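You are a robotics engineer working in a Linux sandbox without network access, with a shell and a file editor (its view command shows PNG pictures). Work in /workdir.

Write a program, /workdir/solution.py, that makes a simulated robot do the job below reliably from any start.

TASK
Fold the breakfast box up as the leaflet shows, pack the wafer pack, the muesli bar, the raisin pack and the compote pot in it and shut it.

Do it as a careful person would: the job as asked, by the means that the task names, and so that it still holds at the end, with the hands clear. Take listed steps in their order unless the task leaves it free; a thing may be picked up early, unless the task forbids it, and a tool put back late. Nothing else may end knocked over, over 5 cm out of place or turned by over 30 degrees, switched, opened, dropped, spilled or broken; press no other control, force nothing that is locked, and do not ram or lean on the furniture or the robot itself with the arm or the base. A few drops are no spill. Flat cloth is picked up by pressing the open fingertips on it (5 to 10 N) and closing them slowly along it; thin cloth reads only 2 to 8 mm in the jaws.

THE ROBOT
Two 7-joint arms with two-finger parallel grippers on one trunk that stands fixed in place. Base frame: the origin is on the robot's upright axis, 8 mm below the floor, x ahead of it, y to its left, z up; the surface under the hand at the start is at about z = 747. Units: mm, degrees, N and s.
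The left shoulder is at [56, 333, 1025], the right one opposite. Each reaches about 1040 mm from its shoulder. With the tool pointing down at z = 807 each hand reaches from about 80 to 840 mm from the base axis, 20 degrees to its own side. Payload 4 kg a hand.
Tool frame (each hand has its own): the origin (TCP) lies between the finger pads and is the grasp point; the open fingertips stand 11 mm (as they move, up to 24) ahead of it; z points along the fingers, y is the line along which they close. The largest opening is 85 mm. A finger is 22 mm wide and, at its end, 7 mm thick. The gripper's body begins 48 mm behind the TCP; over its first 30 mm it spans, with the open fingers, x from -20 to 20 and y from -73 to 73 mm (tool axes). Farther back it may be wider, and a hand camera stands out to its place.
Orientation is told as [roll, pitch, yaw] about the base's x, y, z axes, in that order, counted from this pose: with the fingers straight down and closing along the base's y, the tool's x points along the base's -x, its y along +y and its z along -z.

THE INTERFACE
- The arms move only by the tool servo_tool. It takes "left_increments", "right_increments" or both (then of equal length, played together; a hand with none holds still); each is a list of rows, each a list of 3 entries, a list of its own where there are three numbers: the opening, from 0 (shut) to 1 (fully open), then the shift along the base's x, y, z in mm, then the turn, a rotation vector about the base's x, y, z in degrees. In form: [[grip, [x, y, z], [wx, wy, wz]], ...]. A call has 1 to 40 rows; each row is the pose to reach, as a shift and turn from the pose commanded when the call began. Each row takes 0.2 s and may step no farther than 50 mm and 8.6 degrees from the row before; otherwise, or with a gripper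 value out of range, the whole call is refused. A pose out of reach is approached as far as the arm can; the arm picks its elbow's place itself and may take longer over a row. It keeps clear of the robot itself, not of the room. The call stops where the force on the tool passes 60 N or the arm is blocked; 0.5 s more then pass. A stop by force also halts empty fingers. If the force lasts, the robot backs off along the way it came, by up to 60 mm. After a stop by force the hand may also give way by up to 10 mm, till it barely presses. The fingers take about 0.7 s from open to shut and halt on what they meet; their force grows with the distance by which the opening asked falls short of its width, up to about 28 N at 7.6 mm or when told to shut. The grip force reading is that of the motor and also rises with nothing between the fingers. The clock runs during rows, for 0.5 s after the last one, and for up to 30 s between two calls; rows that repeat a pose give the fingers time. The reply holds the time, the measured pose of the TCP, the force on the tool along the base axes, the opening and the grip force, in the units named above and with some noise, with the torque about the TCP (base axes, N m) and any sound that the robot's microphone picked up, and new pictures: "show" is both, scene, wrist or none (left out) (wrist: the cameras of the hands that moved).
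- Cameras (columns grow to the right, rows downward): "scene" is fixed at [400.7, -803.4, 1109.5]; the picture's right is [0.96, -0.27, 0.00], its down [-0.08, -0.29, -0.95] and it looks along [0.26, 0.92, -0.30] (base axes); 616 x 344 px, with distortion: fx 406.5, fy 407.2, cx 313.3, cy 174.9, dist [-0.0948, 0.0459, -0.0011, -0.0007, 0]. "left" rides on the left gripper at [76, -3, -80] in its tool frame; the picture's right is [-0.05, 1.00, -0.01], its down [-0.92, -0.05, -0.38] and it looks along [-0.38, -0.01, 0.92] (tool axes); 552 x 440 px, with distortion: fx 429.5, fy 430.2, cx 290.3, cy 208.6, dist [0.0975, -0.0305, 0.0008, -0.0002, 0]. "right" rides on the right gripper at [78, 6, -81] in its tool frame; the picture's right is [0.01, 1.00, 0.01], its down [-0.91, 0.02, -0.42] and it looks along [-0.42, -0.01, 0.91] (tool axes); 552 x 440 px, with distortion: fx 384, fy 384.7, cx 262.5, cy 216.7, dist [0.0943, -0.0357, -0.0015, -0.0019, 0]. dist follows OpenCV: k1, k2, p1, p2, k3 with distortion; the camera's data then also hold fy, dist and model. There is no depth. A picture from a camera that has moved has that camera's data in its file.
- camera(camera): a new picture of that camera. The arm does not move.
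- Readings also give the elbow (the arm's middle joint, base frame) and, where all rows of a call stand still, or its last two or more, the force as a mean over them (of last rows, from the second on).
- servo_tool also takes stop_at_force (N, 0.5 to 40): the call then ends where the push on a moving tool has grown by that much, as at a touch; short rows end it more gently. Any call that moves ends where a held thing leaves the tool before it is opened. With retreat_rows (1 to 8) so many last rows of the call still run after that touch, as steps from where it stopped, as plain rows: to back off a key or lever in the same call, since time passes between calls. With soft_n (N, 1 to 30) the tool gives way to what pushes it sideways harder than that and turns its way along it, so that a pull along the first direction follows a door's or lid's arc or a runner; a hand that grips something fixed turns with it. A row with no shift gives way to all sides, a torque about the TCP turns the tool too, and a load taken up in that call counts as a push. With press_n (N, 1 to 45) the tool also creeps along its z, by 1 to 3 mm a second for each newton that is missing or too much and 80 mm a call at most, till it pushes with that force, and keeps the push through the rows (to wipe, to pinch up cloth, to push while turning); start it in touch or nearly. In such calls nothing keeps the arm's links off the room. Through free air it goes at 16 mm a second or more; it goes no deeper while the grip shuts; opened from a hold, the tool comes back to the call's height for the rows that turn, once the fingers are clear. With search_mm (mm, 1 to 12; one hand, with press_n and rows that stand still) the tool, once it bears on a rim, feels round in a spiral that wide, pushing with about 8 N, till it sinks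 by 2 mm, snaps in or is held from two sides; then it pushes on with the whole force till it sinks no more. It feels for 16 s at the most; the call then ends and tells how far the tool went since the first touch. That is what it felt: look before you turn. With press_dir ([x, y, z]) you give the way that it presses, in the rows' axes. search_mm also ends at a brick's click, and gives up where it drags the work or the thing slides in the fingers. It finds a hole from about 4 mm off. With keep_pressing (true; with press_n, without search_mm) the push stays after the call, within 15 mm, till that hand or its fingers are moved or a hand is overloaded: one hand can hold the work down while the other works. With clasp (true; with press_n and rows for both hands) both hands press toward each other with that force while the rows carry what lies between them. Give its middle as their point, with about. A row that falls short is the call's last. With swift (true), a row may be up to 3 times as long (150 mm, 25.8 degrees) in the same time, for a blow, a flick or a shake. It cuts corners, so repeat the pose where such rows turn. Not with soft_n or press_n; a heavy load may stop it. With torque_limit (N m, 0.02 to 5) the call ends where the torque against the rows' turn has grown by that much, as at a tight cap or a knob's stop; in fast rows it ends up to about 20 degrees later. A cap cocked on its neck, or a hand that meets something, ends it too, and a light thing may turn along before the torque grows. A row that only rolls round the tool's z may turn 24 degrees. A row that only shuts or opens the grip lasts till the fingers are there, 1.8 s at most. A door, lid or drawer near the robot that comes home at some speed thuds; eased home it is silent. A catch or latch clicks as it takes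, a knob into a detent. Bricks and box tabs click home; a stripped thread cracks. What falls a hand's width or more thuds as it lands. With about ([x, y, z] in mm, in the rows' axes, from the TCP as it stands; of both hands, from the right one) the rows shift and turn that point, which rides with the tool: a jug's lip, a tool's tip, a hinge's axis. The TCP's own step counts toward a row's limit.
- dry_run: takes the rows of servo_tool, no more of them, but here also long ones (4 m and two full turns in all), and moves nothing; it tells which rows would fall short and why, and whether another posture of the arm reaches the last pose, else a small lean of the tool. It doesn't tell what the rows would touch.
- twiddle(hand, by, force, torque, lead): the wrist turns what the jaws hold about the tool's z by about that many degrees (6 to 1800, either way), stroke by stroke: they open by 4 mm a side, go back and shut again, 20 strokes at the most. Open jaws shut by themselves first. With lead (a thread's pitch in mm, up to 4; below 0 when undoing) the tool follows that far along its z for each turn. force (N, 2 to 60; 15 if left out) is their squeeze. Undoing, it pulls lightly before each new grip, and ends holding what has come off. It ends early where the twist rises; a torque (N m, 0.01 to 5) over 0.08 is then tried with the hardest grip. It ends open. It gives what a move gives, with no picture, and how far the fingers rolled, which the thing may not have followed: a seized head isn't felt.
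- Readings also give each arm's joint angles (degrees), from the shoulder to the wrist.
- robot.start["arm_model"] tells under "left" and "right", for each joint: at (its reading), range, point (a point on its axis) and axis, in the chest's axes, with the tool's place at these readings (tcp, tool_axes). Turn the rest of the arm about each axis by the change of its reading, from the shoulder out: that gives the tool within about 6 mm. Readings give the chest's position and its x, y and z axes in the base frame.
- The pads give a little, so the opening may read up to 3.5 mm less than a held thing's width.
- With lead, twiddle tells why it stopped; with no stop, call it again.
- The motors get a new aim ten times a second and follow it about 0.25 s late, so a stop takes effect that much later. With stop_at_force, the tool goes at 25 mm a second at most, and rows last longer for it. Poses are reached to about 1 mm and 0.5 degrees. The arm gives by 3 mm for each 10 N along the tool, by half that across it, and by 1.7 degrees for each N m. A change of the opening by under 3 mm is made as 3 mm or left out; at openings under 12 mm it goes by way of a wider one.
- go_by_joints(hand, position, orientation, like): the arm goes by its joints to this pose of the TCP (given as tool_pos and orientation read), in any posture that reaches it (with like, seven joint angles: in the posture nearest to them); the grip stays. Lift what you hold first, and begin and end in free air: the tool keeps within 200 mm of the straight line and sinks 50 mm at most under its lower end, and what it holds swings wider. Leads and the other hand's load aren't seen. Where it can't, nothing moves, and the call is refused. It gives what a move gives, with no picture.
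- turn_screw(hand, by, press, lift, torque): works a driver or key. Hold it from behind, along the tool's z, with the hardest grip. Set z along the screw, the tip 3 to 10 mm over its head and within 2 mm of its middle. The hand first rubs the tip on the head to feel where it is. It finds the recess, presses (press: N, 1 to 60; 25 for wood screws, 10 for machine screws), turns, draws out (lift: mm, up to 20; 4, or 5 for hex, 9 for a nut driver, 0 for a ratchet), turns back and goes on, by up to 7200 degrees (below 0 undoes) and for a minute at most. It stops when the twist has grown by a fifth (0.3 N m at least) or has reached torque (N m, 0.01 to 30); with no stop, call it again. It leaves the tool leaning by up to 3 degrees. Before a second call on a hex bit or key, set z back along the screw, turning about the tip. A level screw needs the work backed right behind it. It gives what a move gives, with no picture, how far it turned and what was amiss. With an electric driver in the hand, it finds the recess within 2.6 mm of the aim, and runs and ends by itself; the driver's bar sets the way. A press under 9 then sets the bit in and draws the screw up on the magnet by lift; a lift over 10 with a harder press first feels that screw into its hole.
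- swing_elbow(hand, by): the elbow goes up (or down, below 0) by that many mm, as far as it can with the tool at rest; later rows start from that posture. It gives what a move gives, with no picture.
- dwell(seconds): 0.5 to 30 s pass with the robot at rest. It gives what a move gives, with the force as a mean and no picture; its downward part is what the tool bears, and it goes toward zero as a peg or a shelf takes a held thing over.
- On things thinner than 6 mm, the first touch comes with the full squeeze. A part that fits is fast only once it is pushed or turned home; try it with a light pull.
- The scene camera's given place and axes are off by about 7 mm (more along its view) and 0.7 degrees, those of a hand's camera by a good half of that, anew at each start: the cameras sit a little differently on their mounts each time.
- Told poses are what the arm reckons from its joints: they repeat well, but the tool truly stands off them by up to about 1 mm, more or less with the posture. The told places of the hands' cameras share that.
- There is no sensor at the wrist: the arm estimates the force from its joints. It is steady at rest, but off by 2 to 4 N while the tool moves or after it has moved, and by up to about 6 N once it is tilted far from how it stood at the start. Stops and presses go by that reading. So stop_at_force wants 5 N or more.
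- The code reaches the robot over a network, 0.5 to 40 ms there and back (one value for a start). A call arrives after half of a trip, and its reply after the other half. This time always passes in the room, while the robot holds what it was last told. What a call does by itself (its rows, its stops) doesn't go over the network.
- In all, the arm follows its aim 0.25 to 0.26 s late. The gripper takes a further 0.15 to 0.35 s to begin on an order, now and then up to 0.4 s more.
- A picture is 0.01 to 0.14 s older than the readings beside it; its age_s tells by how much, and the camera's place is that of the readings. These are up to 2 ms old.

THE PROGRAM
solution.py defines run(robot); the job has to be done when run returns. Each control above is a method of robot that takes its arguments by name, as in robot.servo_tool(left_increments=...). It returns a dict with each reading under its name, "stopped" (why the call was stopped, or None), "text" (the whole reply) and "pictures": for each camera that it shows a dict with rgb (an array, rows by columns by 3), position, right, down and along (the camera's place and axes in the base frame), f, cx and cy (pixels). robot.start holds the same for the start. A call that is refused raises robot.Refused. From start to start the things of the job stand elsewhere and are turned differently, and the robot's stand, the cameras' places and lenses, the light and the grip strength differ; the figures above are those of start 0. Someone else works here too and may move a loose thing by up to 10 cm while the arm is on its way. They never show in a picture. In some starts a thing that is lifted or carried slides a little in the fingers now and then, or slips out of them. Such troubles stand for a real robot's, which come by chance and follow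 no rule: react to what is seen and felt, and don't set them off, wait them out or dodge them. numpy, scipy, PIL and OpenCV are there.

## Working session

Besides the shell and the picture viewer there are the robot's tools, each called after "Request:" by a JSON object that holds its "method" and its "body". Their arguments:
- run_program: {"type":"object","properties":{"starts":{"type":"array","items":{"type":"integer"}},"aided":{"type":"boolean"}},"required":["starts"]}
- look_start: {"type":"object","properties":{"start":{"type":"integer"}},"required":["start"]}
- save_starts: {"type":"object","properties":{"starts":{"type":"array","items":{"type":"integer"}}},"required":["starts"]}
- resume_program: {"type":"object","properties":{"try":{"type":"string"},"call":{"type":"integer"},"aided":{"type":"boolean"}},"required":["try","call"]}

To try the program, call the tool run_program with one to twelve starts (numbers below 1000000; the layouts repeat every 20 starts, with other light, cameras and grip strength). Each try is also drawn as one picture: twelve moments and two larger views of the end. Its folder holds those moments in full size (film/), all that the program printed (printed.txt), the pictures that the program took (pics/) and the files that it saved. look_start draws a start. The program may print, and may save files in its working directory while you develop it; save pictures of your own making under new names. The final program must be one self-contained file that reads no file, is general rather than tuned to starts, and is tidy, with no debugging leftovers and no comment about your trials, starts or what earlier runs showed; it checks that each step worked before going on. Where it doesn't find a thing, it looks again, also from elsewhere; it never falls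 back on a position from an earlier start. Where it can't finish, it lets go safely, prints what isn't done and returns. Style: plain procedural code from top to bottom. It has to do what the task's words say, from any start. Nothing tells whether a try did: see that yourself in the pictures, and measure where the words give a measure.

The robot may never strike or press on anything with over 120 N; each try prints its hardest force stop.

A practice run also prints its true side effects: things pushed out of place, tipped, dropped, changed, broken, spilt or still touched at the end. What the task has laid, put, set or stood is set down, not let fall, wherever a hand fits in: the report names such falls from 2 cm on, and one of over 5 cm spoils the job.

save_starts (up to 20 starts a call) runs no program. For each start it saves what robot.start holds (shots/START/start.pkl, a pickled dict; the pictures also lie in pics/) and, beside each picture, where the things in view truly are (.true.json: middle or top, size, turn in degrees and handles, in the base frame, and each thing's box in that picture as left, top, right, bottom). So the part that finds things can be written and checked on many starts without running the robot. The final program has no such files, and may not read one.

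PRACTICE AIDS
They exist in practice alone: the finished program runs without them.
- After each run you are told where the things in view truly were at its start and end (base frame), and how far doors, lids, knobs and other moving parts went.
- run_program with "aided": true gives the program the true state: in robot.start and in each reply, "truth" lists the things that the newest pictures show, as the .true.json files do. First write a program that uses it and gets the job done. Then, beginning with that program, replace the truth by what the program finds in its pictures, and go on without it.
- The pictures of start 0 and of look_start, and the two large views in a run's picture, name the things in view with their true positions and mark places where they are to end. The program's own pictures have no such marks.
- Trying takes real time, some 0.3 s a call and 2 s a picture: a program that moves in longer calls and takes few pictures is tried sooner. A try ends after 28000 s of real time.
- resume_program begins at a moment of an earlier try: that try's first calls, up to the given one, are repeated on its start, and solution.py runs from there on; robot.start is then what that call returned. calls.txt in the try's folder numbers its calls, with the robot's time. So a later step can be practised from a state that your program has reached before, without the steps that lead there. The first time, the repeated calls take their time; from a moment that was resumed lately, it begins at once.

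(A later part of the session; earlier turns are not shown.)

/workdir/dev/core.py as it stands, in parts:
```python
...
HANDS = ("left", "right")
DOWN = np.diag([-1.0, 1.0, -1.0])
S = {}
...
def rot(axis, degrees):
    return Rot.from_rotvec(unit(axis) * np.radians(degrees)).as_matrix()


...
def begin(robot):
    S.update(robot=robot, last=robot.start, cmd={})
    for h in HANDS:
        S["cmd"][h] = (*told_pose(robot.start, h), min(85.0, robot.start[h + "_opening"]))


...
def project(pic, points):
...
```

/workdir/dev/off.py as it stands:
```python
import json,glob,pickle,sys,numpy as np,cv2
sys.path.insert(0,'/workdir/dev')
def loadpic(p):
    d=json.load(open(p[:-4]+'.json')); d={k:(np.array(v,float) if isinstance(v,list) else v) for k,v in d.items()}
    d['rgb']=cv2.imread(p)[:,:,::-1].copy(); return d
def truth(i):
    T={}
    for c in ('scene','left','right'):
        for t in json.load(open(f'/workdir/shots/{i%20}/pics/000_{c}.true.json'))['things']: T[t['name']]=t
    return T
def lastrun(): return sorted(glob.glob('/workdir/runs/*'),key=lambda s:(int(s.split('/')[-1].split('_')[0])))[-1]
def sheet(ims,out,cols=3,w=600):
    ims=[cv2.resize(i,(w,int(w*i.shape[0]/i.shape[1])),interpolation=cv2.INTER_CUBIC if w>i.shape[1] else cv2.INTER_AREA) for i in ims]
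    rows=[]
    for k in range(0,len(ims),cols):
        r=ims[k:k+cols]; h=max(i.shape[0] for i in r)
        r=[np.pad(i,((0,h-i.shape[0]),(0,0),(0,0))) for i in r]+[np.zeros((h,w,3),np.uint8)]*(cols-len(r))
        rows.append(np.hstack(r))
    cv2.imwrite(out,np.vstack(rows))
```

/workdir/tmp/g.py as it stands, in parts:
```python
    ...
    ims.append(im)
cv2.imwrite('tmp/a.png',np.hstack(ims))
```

Request:
{"method": "resume_program", "body": {"try": "012_start1", "call": 9, "aided": true}}

```text
start 1: the program ran to its end; ended at 672 s after 82 calls; force stops 0; side effects: bb box is still touched; picture: runs/014_start1/film.png
truly, at the start (base frame, mm): breakfast box middle [554.0, 64.0, 745.0], turned 177.0 degrees; wafer pack middle [447.0, 438.0, 755.0], turned 170.0 degrees; breakfast box inside top [554.0, 62.0, 746.0], turned 177.0 degrees; muesli bar middle [472.0, 310.0, 753.0], turned 39.0 degrees; raisin pack middle [430.0, -298.0, 753.0], turned 115.0 degrees; compote pot middle [550.0, -362.0, 755.0], turned -54.0 degrees; breakfast box lid middle [544.0, -157.0, 745.0], turned to 0.0 degrees (shut 90.0, open 0.0); breakfast box lid flap middle [540.0, -260.0, 745.0], turned to 0.0 degrees (shut 90.0, open 0.0); breakfast box right lid wing middle [432.0, -156.0, 745.0], turned to 0.0 degrees (shut 90.0, open 0.0); breakfast box left lid wing middle [657.0, -165.0, 745.0], turned to 0.0 degrees (shut 90.0, open 0.0); breakfast box back wall middle [549.0, -49.0, 745.0], turned to -0.0 degrees (shut 90.0, open 0.0); breakfast box right back ear middle [426.0, -43.0, 745.0], turned to 0.0 degrees (shut 90.0, open 0.0); breakfast box inner wall middle [562.0, 236.0, 745.0], turned to -0.0 degrees (shut 90.0, open 0.0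); breakfast box right front ear middle [436.0, 182.0, 745.0], turned to -0.0 degrees (shut 90.0, open 0.0); breakfast box wall top middle [560.0, 207.0, 745.0], turned to -0.0 degrees (shut 90.0, open 0.0); breakfast box front wall middle [559.0, 177.0, 745.0], turned to -0.0 degrees (shut 90.0, open 0.0)
truly, at the end (base frame, mm): breakfast box middle [570.0, 60.0, 745.0], turned -180.0 degrees; breakfast box inside top [570.0, 59.0, 746.0], turned -180.0 degrees; muesli bar middle [472.0, 310.0, 753.0], turned 39.0 degrees; raisin pack middle [430.0, -298.0, 753.0], turned 115.0 degrees; compote pot middle [550.0, -362.0, 755.0], turned -54.0 degrees; breakfast box right side middle [476.0, 60.0, 771.0], turned to 95.7 degrees (shut 90.0, open 0.0); breakfast box left side middle [693.0, 61.0, 745.0], turned to 0.4 degrees (shut 90.0, open 0.0); breakfast box left front ear middle [692.0, 173.0, 745.0], turned to 0.0 degrees (shut 90.0, open 0.0); breakfast box front wall middle [569.0, 174.0, 745.0], turned to 0.0 degrees (shut 90.0, open 0.0); breakfast box right front ear middle [455.0, 165.0, 773.0], turned to -43.0 degrees (shut 90.0, open 0.0); breakfast box right back ear middle [456.0, -45.0, 773.0], turned to -42.9 degrees (shut 90.0, open 0.0); breakfast box wall top middle [569.0, 204.0, 745.0], turned to -0.0 degrees (shut 90.0, open 0.0); breakfast box inner wall middle [569.0, 233.0, 745.0], turned to -0.0 degrees (shut 90.0, open 0.0); breakfast box left back ear middle [693.0, -52.0, 745.0], turned to 0.0 degrees (shut 90.0, open 0.0); breakfast box back wall middle [570.0, -53.0, 745.0], turned to 0.0 degrees (shut 90.0, open 0.0); breakfast box leaflet middle [836.0, 123.0, 876.0], turned -83.0 degrees
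truly, parts that move: breakfast box lid turns from 90 (shut) to 0 (open) degrees: 0 at the start, 0 to 0 on the way, 0 at the end; breakfast box lid flap turns from 90 (shut) to 0 (open) degrees: 0 at the start, 0 to 0 on the way, 0 at the end; breakfast box right lid wing turns from 90 (shut) to 0 (open) degrees: 0 at the start, 0 to 0 on the way, 0 at the end; breakfast box left lid wing turns from 90 (shut) to 0 (open) degrees: 0 at the start, 0 to 0 on the way, 0 at the end; breakfast box back wall turns from 90 (shut) to 0 (open) degrees: -0 at the start, -0 to -0 on the way, 0 at the end; breakfast box right back ear turns from 90 (shut) to 0 (open) degrees: 0 at the start, -75.2 to 0 on the way, -42.9 at the end; breakfast box inner wall turns from 90 (shut) to 0 (open) degrees: -0 at the start, -0 to -0 on the way, -0 at the end; breakfast box right front ear turns from 90 (shut) to 0 (open) degrees: -0 at the start, -75.3 to 0.1 on the way, -43 at the end
```

```bash
cd /workdir; ./L
```

```text
held t=20 l[58.2, 39.6, 6.1] F[-9.7, 2.6, 27.8] o0.0 r[-194.7, -26.6, 40.0] F[-2.2, 0.5, -1.5] o0.0
88.5 None wait 0 -> 45.4 F [-6.1, -0.4, 1.7] 
89.7 None wait 0 -> 46.6 F [-7.2, -1.4, 0.9] 
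88.8 None wait 0 -> 48.1 F [-5.3, -0.1, 3.2] 
88.8 88.8 wait 30 -> 51.0 F [-4.1, -2.3, 1.6] [-3.74, -2.25, 1.38]
87.8 87.4 wait 60 -> 51.0 F [-4.5, -3.1, 1.8] [-4.22, -2.67, 1.38]
87.6 87.7 wait 120 -> 51.0 F [-4.9, 2.4, 1.1] [-4.04, 2.08, 0.95]
86.8 86.6 wait 240 -> 51.0 F [-5.6, 0.7, 1.8] [-4.87, 0.1, 1.65]
137.2 None wait 0 -> 71.1 F [-4.9, -1.6, 5.4] 
147.8 None wait 0 -> 78.7 F [-12.5, -2.6, 17.8] 
159.5 None wait 0 -> 85.3 F [-7.2, -3.6, 16.8] 
159.8 159.9 wait 30 -> 95.7 F [-7.9, -4.2, 20.2] [-7.56, -3.78, 19.89]
95.7
95.7
95.7
== s2 call 91 t=671.8
```

```bash
cd /workdir; cat > tmp/top.py <<'E'
import sys; sys.path.insert(0,'dev')
from off import *; from core import *
ims=[]
k=0.36
for i in range(20):
    T=truth(i); z=T['breakfast box']['centre'][2]-1.5
    p=loadpic(f'shots/{i}/pics/000_scene.png')
    xs=np.arange(1100,150,-1/k); ys=np.arange(650,-650,-1/k)
    X,Y=np.meshgrid(xs,ys,indexing='ij'); G=np.stack([X,Y,z+0*X],-1)
    uv=project(p,G).astype(np.float32)
    im=cv2.remap(p['rgb'][:,:,::-1],uv[...,0],uv[...,1],cv2.INTER_LINEAR)
    for x in range(200,1100,200): cv2.line(im,(0,int((1100-x)*k)),(999,int((1100-x)*k)),(255,120,0),1); cv2.putText(im,str(x),(0,int((1100-x)*k)),0,0.35,(0,255,255))
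    for y in (-333,0,333): cv2.line(im,(int((650-y)*k),0),(int((650-y)*k),999),(255,120,0),1)
    cv2.putText(im,str(i),(430,25),0,0.7,(0,0,255),2)
    ims.append(im)
sheet(ims,'tmp/a.png',4,ims[0].shape[1])
E
python3 tmp/top.py
```

```text
(no output)
```

View /workdir/tmp/a.png

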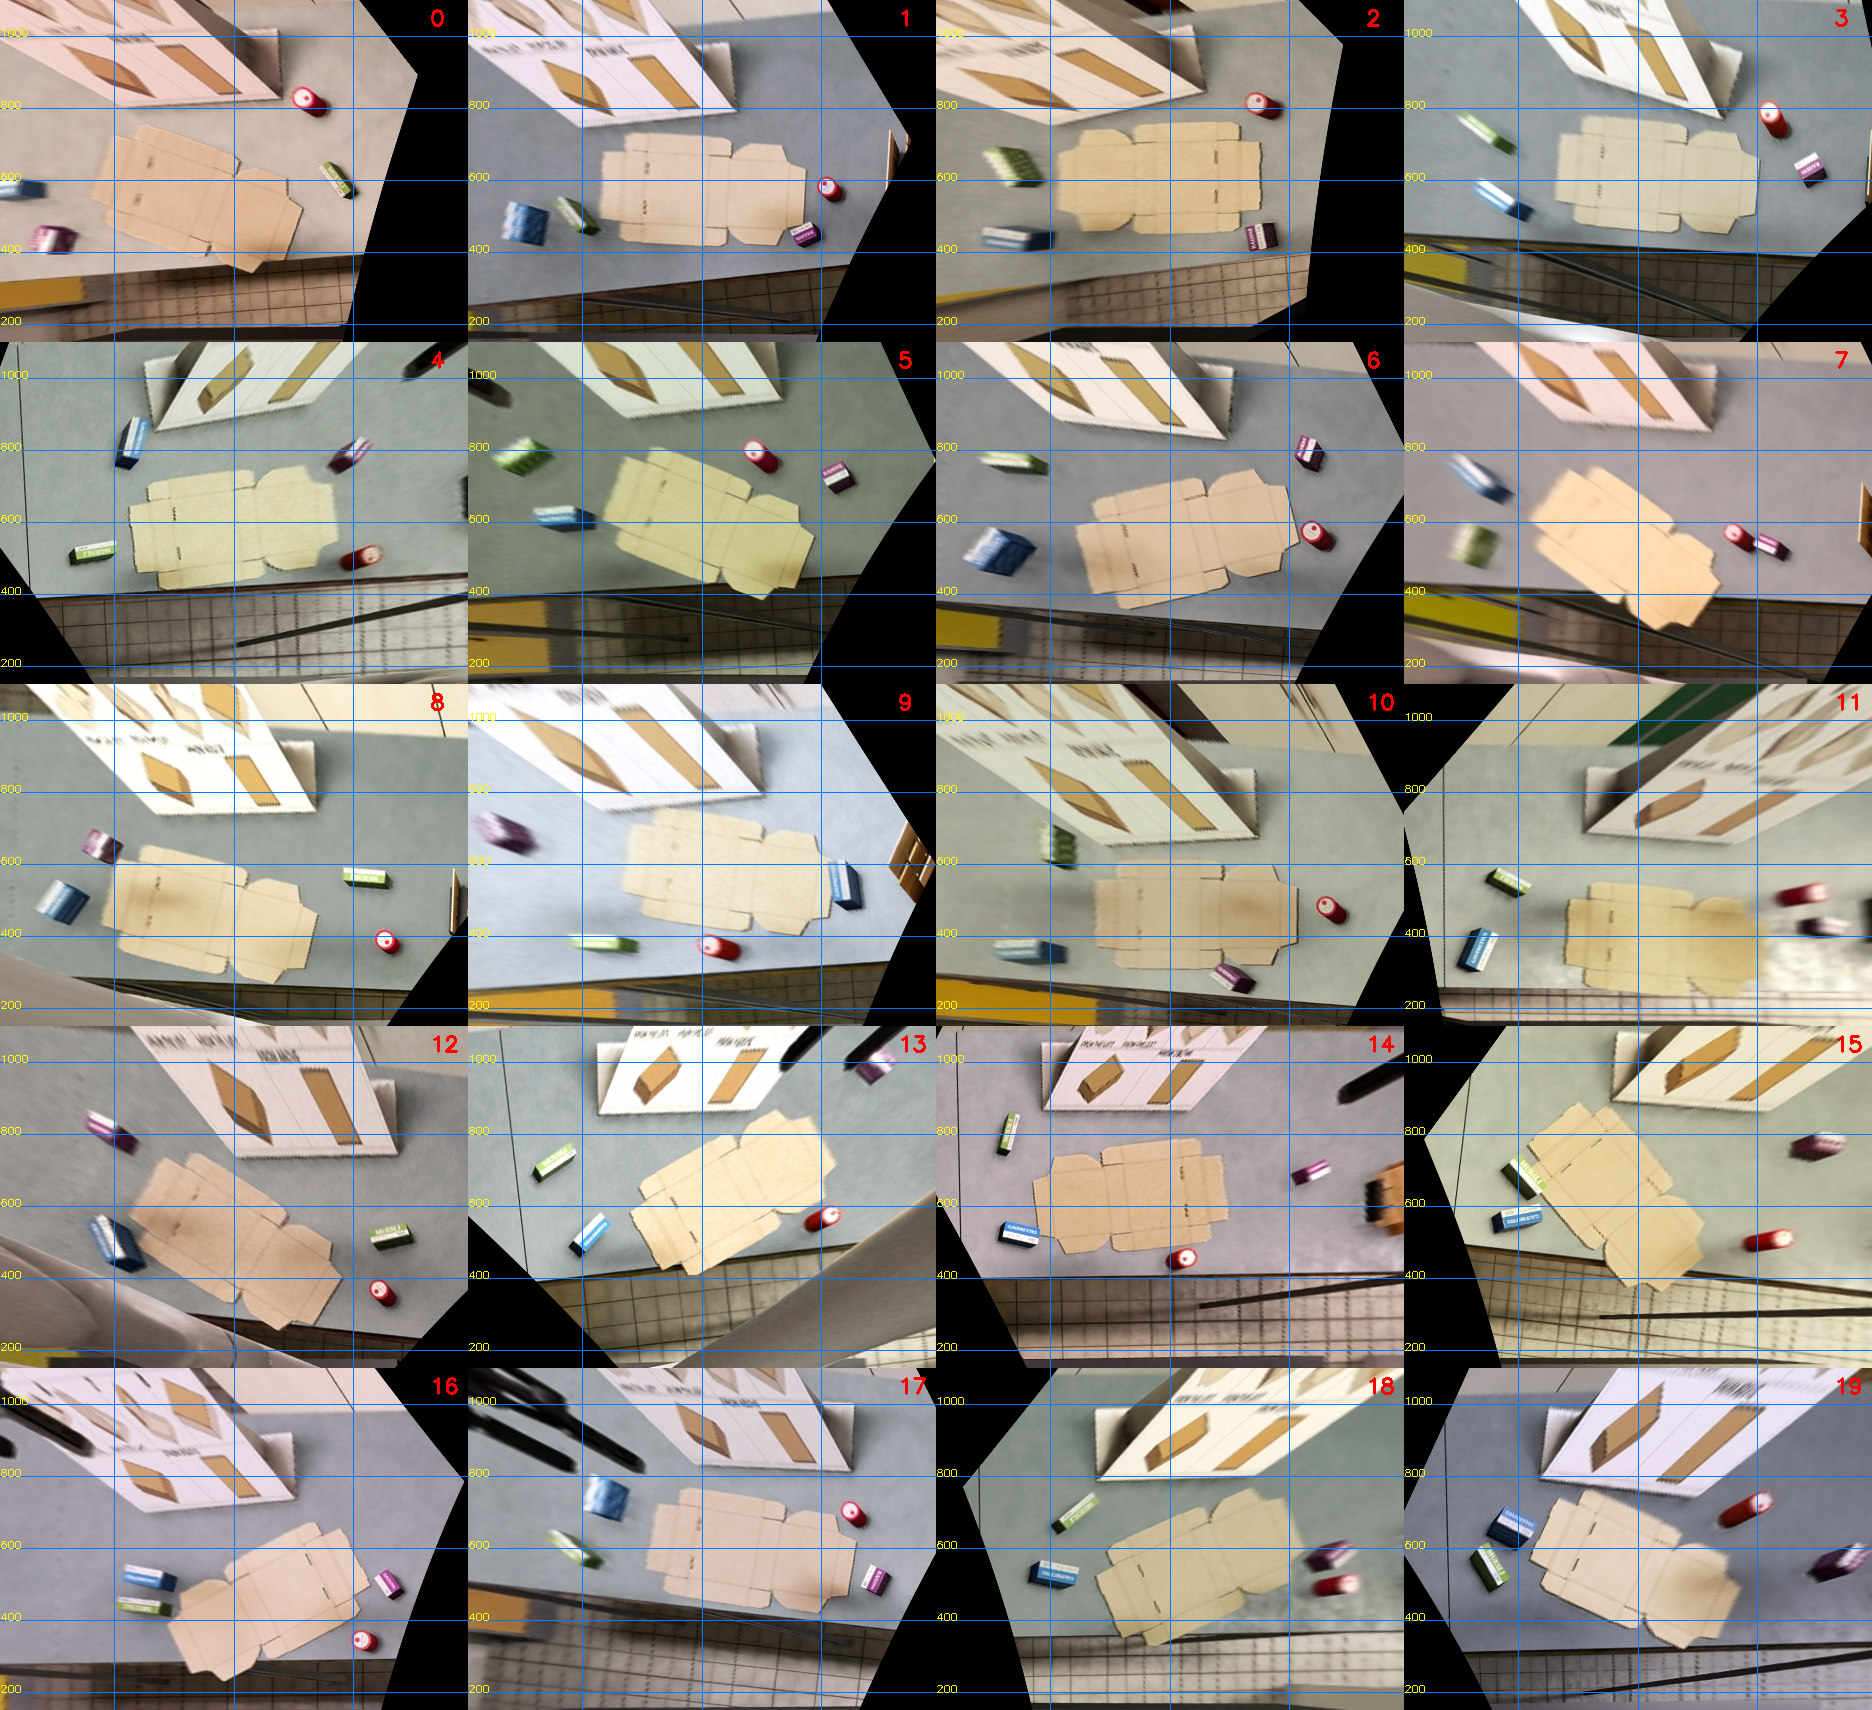

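```bash
cd /workdir; cat >> dev/core.py <<'E'


def arm_frames(hand, joints):
    """TCP, tool axes, joint points and joint axes (base frame) at these joint angles."""
    start = S["start"]
    model = start["arm_model"][hand]
    chest = np.array(start["chest axes"], float).T
    turn, shift = chest, np.array(start["chest position"], float)
    points, axes = [], []
    for at, point, axis, q in zip(model["at"], np.array(model["point"]), np.array(model["axis"]), joints):
        points.append(turn @ point + shift)
        axes.append(turn @ axis)
        step = rot(axis, q - at)
        shift = shift + turn @ (point - step @ point)
        turn = turn @ step
    return turn @ np.array(model["tcp"]) + shift, turn @ np.array(model["tool_axes"]).T, np.array(points), np.array(axes)


def jacobian(tcp, points, axes):
    return np.vstack([np.cross(axes, tcp - points).T, axes.T])


def solve_arm(hand, pose, seed):
    """Joint angles near seed that reach the pose with some play in every joint, or None."""
    limits = np.array(S["start"]["arm_model"][hand]["range"], float) + [4, -4]
    limits[3, 0] = 14
    q = np.clip(np.array(seed, float), *limits.T)
    weight = np.array([1, 1, 1, 300, 300, 300.0])
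    for _ in range(60):
        tcp, axes, points, joint_axes = arm_frames(hand, q)
        error = np.r_[pose[0] - tcp, Rot.from_matrix(pose[1] @ axes.T).as_rotvec()] * weight
        if np.linalg.norm(error) < 0.5:
            return q
        jac = jacobian(tcp, points, joint_axes) * weight[:, None]
        step = np.degrees(jac.T @ np.linalg.solve(jac @ jac.T + 200 * np.eye(6), error))
        q = np.clip(q + step * min(1, 20 / np.abs(step).max()), *limits.T)
    return None


def easy_posture(hand, pose):
    """An elbow-up posture that reaches the pose, with the wrist's last joint far from its ends."""
    side = 1 if hand == "left" else -1
    shoulder = np.array(S["start"]["arm_model"][hand]["point"][1])
    wrist = pose[0] - 309 * pose[1][:, 2] - shoulder
    heading = np.degrees(np.arctan2(wrist[1], wrist[0]))
    seed = np.array([-side * (heading + 12 * side), 35, 22 * side, 75, -12 * side, 72, 0.0])
    axes = arm_frames(hand, seed)[1]
    seed[6] = np.degrees(np.arctan2(pose[1][:, 0] @ axes[:, 1], pose[1][:, 0] @ axes[:, 0])) * side
    return solve_arm(hand, pose, seed)
E
sed -i 's/    S.update(robot=robot, last=robot.start, cmd={})/    S.update(robot=robot, start=robot.start, last=robot.start, cmd={})/' dev/core.py
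cat > tmp/k.py <<'E'
import sys; sys.path.insert(0,'dev')
from off import *; from core import *
import core
for i in (0,1,5,12):
    s=pickle.load(open(f'shots/{i}/start.pkl','rb')); S['start']=s
    print(s['left_tool_pos'],s['left_joint angles'],s['right_tool_pos'],s['right_joint angles'],s['left_orientation'],s['right_orientation'])
s=pickle.load(open(f'shots/0/start.pkl','rb')); S['start']=s
for h,q in (('right',[36.0,44.7,0.1,61.9,27.3,47.5,130.1]),('left',[17.4,56.3,45.3,45.8,-31.3,107.5,-166.1]),('right',[0.3, 81.1, -110.4, 90.8, 80.1, 110.2, 175.4])):
    t,a,_,_=arm_frames(h,q); print(t.round(1),Rot.from_matrix(a@DOWN).as_euler('xyz',degrees=True).round(1))
for h in HANDS:
  for yaw in (0,90,180,270):
    q=easy_posture(h,(np.array([560,0,800.]),rot([0,0,1],yaw)@DOWN,0)); print(h,yaw,None if q is None else q.round(0))
E
python3 tmp/k.py
```

```text
[321.3, 715.1, 1030.3] [-53.9, 22.2, 3.2, 81.5, -1.3, 76.3, -122.8] [455.7, -61.8, 991.9] [20.1, 27.3, -21.7, 83.1, 10.3, 71.6, 137.1] [0.0, 0.0, 0.0] [0.0, 0.0, 0.0]
[482.6, 249.9, 1084.6] [-29.8, 29.7, -68.4, 78.6, 27.4, 89.6, 144.0] [503.5, -205.5, 1036.5] [-16.3, 30.2, -53.1, 80.3, 24.1, 81.2, 143.3] [0.0, 0.0, 0.1] [0.0, -0.1, 0.0]
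[501.5, 209.4, 1032.5] [-14.1, 28.0, -46.9, 81.4, 20.4, 79.2, 146.8] [494.2, -223.9, 976.9] [-17.9, 30.5, -49.2, 90.4, 24.0, 70.3, 144.6] [-0.1, -0.1, 0.0] [0.0, 0.0, 0.2]
[532.1, 108.8, 1007.9] [9.3, 33.7, -28.5, 71.3, 15.6, 78.8, 143.2] [479.8, -257.1, 1067.5] [-33.2, 31.5, -72.5, 82.3, 29.9, 87.4, 141.9] [0.0, 0.0, 0.0] [0.2, -0.2, -0.2]
[719.7  19.9 980. ] [ -0.4 -34.9   0.2]
[600.  299.4 949.6] [ 0.3 20.   0.1]
[450.3 -50.8 899.8] [ 0.1  0.2 89.9]
left 0 None
left 90 [ 42.  53.  18.  71. -17.  59.  68.]
left 180 [ 42.  53.  18.  71. -17.  59. -22.]
left 270 [  42.   53.   18.   71.  -17.   59. -112.]
right 0 [ 25.  54. -18.  70.  17.  59. 136.]
right 90 [  25.   54.  -18.   70.   17.   59. -134.]
right 180 [ 25.  54. -18.  70.  17.  59. -44.]
right 270 [ 25.  54. -18.  70.  17.  59.  46.]
```

```bash
cd /workdir && ls && ls dev runs && cat dev/core.py
```

```text
B
L
dev
pics
runs
shots
solution.py
start0
tmp
dev:
core.py
e1.py
harness.py
off.py
sh.py
xp.py

runs:
002_start0
003_start0
004_start0
005_start1
006_start1
007_start1
008_start1
009_start1
010_start1
011_start1
012_start1
013_start1
014_start1
import numpy as np
import cv2
from scipy.spatial.transform import Rotation as Rot, Slerp

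HANDS = ("left", "right")
DOWN = np.diag([-1.0, 1.0, -1.0])
S = {}


def unit(v):
    v = np.asarray(v, float)
    return v / np.linalg.norm(v)


def rot(axis, degrees):
    return Rot.from_rotvec(unit(axis) * np.radians(degrees)).as_matrix()


def told_pose(reply, hand):
    axes = Rot.from_euler("xyz", reply[hand + "_orientation"], degrees=True).as_matrix() @ DOWN
    return np.array(reply[hand + "_tool_pos"], float), axes


def begin(robot):
    S.update(robot=robot, start=robot.start, last=robot.start, cmd={})
    for h in HANDS:
        S["cmd"][h] = (*told_pose(robot.start, h), min(85.0, robot.start[h + "_opening"]))


def resync(hand):
    S["cmd"][hand] = (*told_pose(S["last"], hand), S["cmd"][hand][2])


def between(a, b, t):
    turn = Rot.from_matrix(b[1] @ a[1].T).as_rotvec()
    return a[0] + (b[0] - a[0]) * t, Rot.from_rotvec(turn * t).as_matrix() @ a[1], a[2] + (b[2] - a[2]) * t


def move(paths, step=30.0, turn=7.0, hold=0, **options):
    """paths: hand -> list of (tcp, axes, opening mm); lists of equal length are played together."""
    paths = {h: (p if isinstance(p, list) else [p]) for h, p in paths.items()}
    rows = {h: [] for h in paths}
    at = {h: S["cmd"][h] for h in paths}
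    for k in range(max(len(p) for p in paths.values())):
        to = {h: p[min(k, len(p) - 1)] for h, p in paths.items()}
        n = 1
        for h in paths:
            angle = np.degrees(Rot.from_matrix(to[h][1] @ at[h][1].T).magnitude())
            n = max(n, int(np.ceil(np.linalg.norm(to[h][0] - at[h][0]) / step - 1e-6)), int(np.ceil(angle / turn - 1e-6)))
        for h in paths:
            rows[h] += [between(at[h], to[h], (i + 1) / n) for i in range(n)]
        at = to
    for h in paths:
        rows[h] += [rows[h][-1]] * hold
    total = len(rows[next(iter(rows))])
    for first in range(0, total, 40):
        call = {}
        for h in paths:
            p0, r0, _ = S["cmd"][h]
            call[h + "_increments"] = [
                [float(np.clip(g / 85.0, 0, 1)), (p - p0).tolist(), np.degrees(Rot.from_matrix(r @ r0.T).as_rotvec()).tolist()]
                for p, r, g in rows[h][first:first + 40]]
        reply = S["last"] = S["robot"].servo_tool(**call, **options)
        for h in paths:
            S["cmd"][h] = rows[h][first:first + 40][-1]
        if reply["stopped"]:
            for h in paths:
                resync(h)
            break
    return reply


def jump(hand, pose, like=None):
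    angles = Rot.from_matrix(pose[1] @ DOWN).as_euler("xyz", degrees=True)
    extra = {} if like is None else {"like": [float(a) for a in like]}
    S["last"] = S["robot"].go_by_joints(hand=hand, position=[float(x) for x in pose[0]], orientation=angles.tolist(), **extra)
    S["cmd"][hand] = (np.array(pose[0], float), pose[1], S["cmd"][hand][2])
    return S["last"]


def tool_axes(z, x):
    z = unit(z)
    x = unit(np.asarray(x, float) - z * np.dot(x, z))
    return np.column_stack([x, np.cross(z, x), z])


def tip_reach(opening):
    """How far the fingertips stand ahead of the TCP."""
    return 11.0 - 44.0 + np.sqrt(57.5 ** 2 - (37.0 - (85.0 - opening) / 2) ** 2)


def project(pic, points):
    axes = np.array([pic["right"], pic["down"], pic["along"]], float)
    c = (np.asarray(points, float) - np.asarray(pic["position"], float)) @ axes.T
    depth = np.maximum(c[..., 2], 1e-3)
    x, y = c[..., 0] / depth, c[..., 1] / depth
    k1, k2, p1, p2, k3 = pic.get("dist", np.zeros(5))
    r2 = np.minimum(x * x + y * y, 1.3)
    radial = 1 + r2 * (k1 + r2 * (k2 + r2 * k3))
    u = x * radial + 2 * p1 * x * y + p2 * (r2 + 2 * x * x)
    v = y * radial + p1 * (r2 + 2 * y * y) + 2 * p2 * x * y
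    return np.stack([pic["f"] * u + pic["cx"], pic.get("fy", pic["f"]) * v + pic["cy"]], -1)


def arm_frames(hand, joints):
    """TCP, tool axes, joint points and joint axes (base frame) at these joint angles."""
    start = S["start"]
    model = start["arm_model"][hand]
    chest = np.array(start["chest axes"], float).T
    turn, shift = chest, np.array(start["chest position"], float)
    points, axes = [], []
    for at, point, axis, q in zip(model["at"], np.array(model["point"]), np.array(model["axis"]), joints):
        points.append(turn @ point + shift)
        axes.append(turn @ axis)
        step = rot(axis, q - at)
        shift = shift + turn @ (point - step @ point)
        turn = turn @ step
    return turn @ np.array(model["tcp"]) + shift, turn @ np.array(model["tool_axes"]).T, np.array(points), np.array(axes)


def jacobian(tcp, points, axes):
    return np.vstack([np.cross(axes, tcp - points).T, axes.T])


def solve_arm(hand, pose, seed):
    """Joint angles near seed that reach the pose with some play in every joint, or None."""
    limits = np.array(S["start"]["arm_model"][hand]["range"], float) + [4, -4]
    limits[3, 0] = 14
    q = np.clip(np.array(seed, float), *limits.T)
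    weight = np.array([1, 1, 1, 300, 300, 300.0])
    for _ in range(60):
        tcp, axes, points, joint_axes = arm_frames(hand, q)
        error = np.r_[pose[0] - tcp, Rot.from_matrix(pose[1] @ axes.T).as_rotvec()] * weight
        if np.linalg.norm(error) < 0.5:
            return q
        jac = jacobian(tcp, points, joint_axes) * weight[:, None]
        step = np.degrees(jac.T @ np.linalg.solve(jac @ jac.T + 200 * np.eye(6), error))
        q = np.clip(q + step * min(1, 20 / np.abs(step).max()), *limits.T)
    return None


def easy_posture(hand, pose):
    """An elbow-up posture that reaches the pose, with the wrist's last joint far from its ends."""
    side = 1 if hand == "left" else -1
    shoulder = np.array(S["start"]["arm_model"][hand]["point"][1])
    wrist = pose[0] - 309 * pose[1][:, 2] - shoulder
    heading = np.degrees(np.arctan2(wrist[1], wrist[0]))
    seed = np.array([-side * (heading + 12 * side), 35, 22 * side, 75, -12 * side, 72, 0.0])
    axes = arm_frames(hand, seed)[1]
    seed[6] = np.degrees(np.arctan2(pose[1][:, 0] @ axes[:, 1], pose[1][:, 0] @ axes[:, 0])) * side
    return solve_arm(hand, pose, seed)
```

```bash
cd /workdir && cat dev/xp.py && cat dev/harness.py && cat B && cat L && cat dev/e1.py
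```

```text
U, V, W = np.eye(3)
SHORT={'right side':'Rs','left side':'Ls','right front ear':'Rfe','left front ear':'Lfe','right back ear':'Rbe','left back ear':'Lbe','front wall':'Fw','wall top':'Top','inner wall':'In','back wall':'Bw','lid':'Lid','right lid wing':'Rw','left lid wing':'Lw','lid flap':'Fl'}
def frame_from_truth(reply):
    T={t['name']:t for t in flat_truth(reply)}
    b=T['breakfast box']; R=rot(W,b['yaw'])
    v=-R[:,1]; mirror=v[1]<0
    u=np.cross(v,W)*(-1 if mirror else 1)
    S['F']=np.column_stack([u,v,W]); S['O']=np.array([b['centre'][0],b['centre'][1],b['centre'][2]-1.5]); S['mirror']=mirror
    S['front'],S['back']=('right','left') if mirror else ('left','right')
def flat_truth(reply):
    t=reply.get('truth',[])
    if isinstance(t,dict): t=t.get('things',t)
    return t
def P(tip,z=(0,0,-1),x=(-1,0,0),g=0.0,off=(0,0)):
    axes=tool_axes(S['F']@np.asarray(z,float),S['F']@np.asarray(x,float))
    oy=off[1]*(-1 if S['mirror'] else 1)
    return S['O']+S['F']@np.asarray(tip,float)-axes@np.array([off[0],oy,tip_reach(g)]),axes,g
def tipW(h):
    p,a=told_pose(S['last'],h); return S['F'].T@(p+a[:,2]*tip_reach(min(85,S['last'][h+'_opening']))-S['O'])
def r1(x): return np.round(x,1).tolist()
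def log(tag,cams=('scene',)):
    L=S['last']; s=f"{tag} t={L['time']:.0f}"
    for h in HANDS:
        s+=f" {h[0]}{r1(tipW(h))} F{r1(S['F'].T@np.array(L[h+'_contact_force']))} o{L[h+'_opening']}"
    if L['stopped']: s+=' STOP '+str(L['stopped'])[:60]
    for line in L['text'].split('\n'):
        if 'sound' in line or 'hear' in line: s+=' '+line
    seen={}
    for c in cams:
        for t in flat_truth(S['robot'].camera(camera=c)): seen[t['name']]=t
    for n,k in SHORT.items():
        t=seen.get('breakfast box '+n)
        if t and abs(t['now'])>0.6: s+=f" {k}={t['now']:.0f}"
    b=seen.get('breakfast box')
    if b:
        d=S['F'].T@(np.array(b['centre'])-S['O']); yaw=(b['yaw']-np.degrees(np.arctan2(S['F'][0,1],-S['F'][1,1]))+180)%360-180
        s+=f" box{r1(d)} {yaw:.0f} tilt{b.get('tilt')}"
    open('log.txt','a').write(s+'\n')
def lean(deg,az):
    """tool z for a hand whose body leans by deg toward azimuth az (0 = +u, 90 = +v)"""
    a,b=np.radians(deg),np.radians(az)
    return -np.array([np.sin(a)*np.cos(b),np.sin(a)*np.sin(b),np.cos(a)])
def pad_corners(g,s):
    ys=(-7-g/2,7+g/2) if s==0 else (s*g/2,s*(g/2+7))
    return np.array([[x,y,0] for x in (-11,11) for y in ys],float)
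def E(point,n,z,x,g=0.0,s=0):
    """pose whose finger has its lowest corner at point's height and its foremost corner (along n) at point"""
    axes=tool_axes(S['F']@np.asarray(z,float),S['F']@np.asarray(x,float))
    nn=S['F']@np.asarray(n,float)
    if s: s=s*(1 if axes[:,1]@nn<0 else -1)
    c=pad_corners(g,s)@axes.T
    o=c.mean(0); o=o+nn*((c-o)@nn).max(); o[2]=c[:,2].min()
    return S['O']+S['F']@np.asarray(point,float)-o-axes[:,2]*tip_reach(g),axes,g
def retruth():
    r=S['robot'].camera(camera='scene'); z=S['O'][2]; frame_from_truth(r); S['O'][2]=z
def note(s): open('log.txt','a').write(s+'\n')
def ang(name,cams=('scene',)):
    for c in cams:
        t=[t for t in flat_truth(S['robot'].camera(camera=c)) if t['name']=='breakfast box '+name]
        if t: return t[0]['now']
import pickle, base64
def _counted(robot):
    import types
    ns = types.SimpleNamespace(start=robot.start, Refused=robot.Refused)
    for name in ('servo_tool','camera','dry_run','go_by_joints','dwell','swing_elbow'):
        def call(_n=name, **kw):
            r = getattr(robot, _n)(**kw); S['calls'] = S.get('calls', 0) + 1
            return r
        setattr(ns, name, call)
    return ns
def checkpoint(tag):
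    S['last'] = S['robot'].dwell(seconds=0.5)
    pickle.dump({k: v for k, v in S.items() if k not in ('robot', 'last')}, open(f'state_{tag}.pkl', 'wb'))
    note(f"== {tag} call {S['calls']} t={S['last']['time']}")
def run(robot):
    robot = _counted(robot)
    begin(robot)
    names = [f.__name__ for f in STAGES]
    first = 0
    if RESUME:
        S.update(pickle.loads(base64.b64decode(RESUME[1])))
        first = names.index(RESUME[0]) + 1
    for f in STAGES[first:]:
        f(); checkpoint(f.__name__)
        if f.__name__ == UNTIL: break
#!/usr/bin/env python3
# B files... [-r run stage] [-u stage]
import sys,glob,base64,pickle,argparse
a=argparse.ArgumentParser(); a.add_argument('files',nargs='+'); a.add_argument('-r',nargs=2); a.add_argument('-u'); a=a.parse_args()
src=''.join(open(f'/workdir/dev/{f}.py').read()+'\n' for f in ['core','xp']+a.files+['harness'])
res=None
if a.r:
    d=glob.glob(f'/workdir/runs/{a.r[0]}*')[0]
    b=open(glob.glob(f'{d}/**/state_{a.r[1]}.pkl',recursive=True)[0],'rb').read()
    res=(a.r[1],base64.b64encode(b).decode()); print('try',d.split('/')[-1],'call',pickle.loads(b)['calls'])
src+=f'RESUME={res!r}\nUNTIL={a.u!r}\n'
compile(src,'solution.py','exec'); open('/workdir/solution.py','w').write(src)
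#!/bin/bash
d=$(ls -d /workdir/runs/* | sort -t/ -k4 -n | tail -1); [ -n "$1" ] && d=$(ls -d /workdir/runs/$1*|head -1)
cat $(find $d -name log.txt)
def s1():
    frame_from_truth(S['robot'].start)
    Fh,Bh=S['front'],S['back']
    zl=lean(15,90)
    hold=lambda w:P([30,20,w],zl)
    Q=lambda u,w:E([u,-30,w],U,lean(0,0),(-1,0,0))
    move({Fh:[P([40,80,150],zl),hold(20)],Bh:[Q(-160,150),Q(-160,50)]})
    move({Fh:hold(-18),Bh:Q(-156,-0.5)},step=6)
    inter=17; sh=6
    move({Bh:Q(-149.5+sh+inter,0)},step=3)
    move({Bh:[Q(-96.5+sh-(53-inter)*np.cos(a),(53-inter*0.7)*np.sin(a)) for a in np.radians([4,8,12,16,20,25,30,37,45,55,65])]},step=5); log('up')
    move({Bh:[Q(-150,40),Q(-170,40)]},step=10); log('rel')
    retruth()
def s2():
    Fh,Bh=S['front'],S['back']
    move({Fh:[P([30,20,30],lean(15,90)),P([60,40,30],lean(25,30)),P([57,40,-12],lean(25,30))]},step=10); log('held',())
    retruth()
    z=lean(35,180)
    K=lambda u,w:P([u,-20,w],z,(0,1,0),85,off=(0,42.5*S['sg']))
    S['sg']=-1 if (P([0,0,0],z,(0,1,0))[1][:,1]@S['F'][:,0])>0 else 1
    move({Bh:[K(-160,40),K(-156,10)]})
    move({Bh:K(-156,1)},step=4)
    for u in (-147,-143,-139): move({Bh:K(u,2)},step=3)
    def at(a,r=42):
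        a=np.radians(a); return -96.5-r*np.cos(a)-1.5*np.sin(a),1.5+r*np.sin(a)-1.5*np.cos(a)
    move({Bh:[K(*at(a)) for a in (10,20,30,40,50)]},step=5)
    move({Bh:[K(*at(30)),K(-160,20),K(-170,60)]})
    Q=lambda u,w:E([u,0,w],U,lean(20,180),(-1,0,0))
    move({Bh:[Q(-170,60),Q(-160,5)]})
    def qa(a):
        u,w=at(a,44); return Q(u,w-7.5)
    cur=20
    for top,wait in ((96,0),(96,0),(96,0),(96,1),(96,2),(96,4),(96,8),(150,0),(170,0),(186,0),(186,1)):
        move({Bh:[qa(a) if a<140 else Q(at(a,44)[0],at(a,44)[1]-7.5+(a-130)*.15) for a in list(range(cur,top,10))+[top]]},step=8,hold=2); a0=ang('right side',('scene','right')); f=S['last'][Bh+'_contact_force']
        for _ in range(wait): f1=S['robot'].dwell(seconds=30)[Bh+'_mean force']
        a1=ang('right side',('scene','right')) if wait else None
        move({Bh:[qa(a) for a in range(min(top,160),39,-10)]},step=12); note(f"{a0} {a1} wait {wait*30} -> {ang('right side')} F {f} {f1 if wait else ''}"); cur=50
    for _ in range(3): S['robot'].dwell(seconds=30); note(str(ang('right side')))
STAGES=[s1,s2]
```

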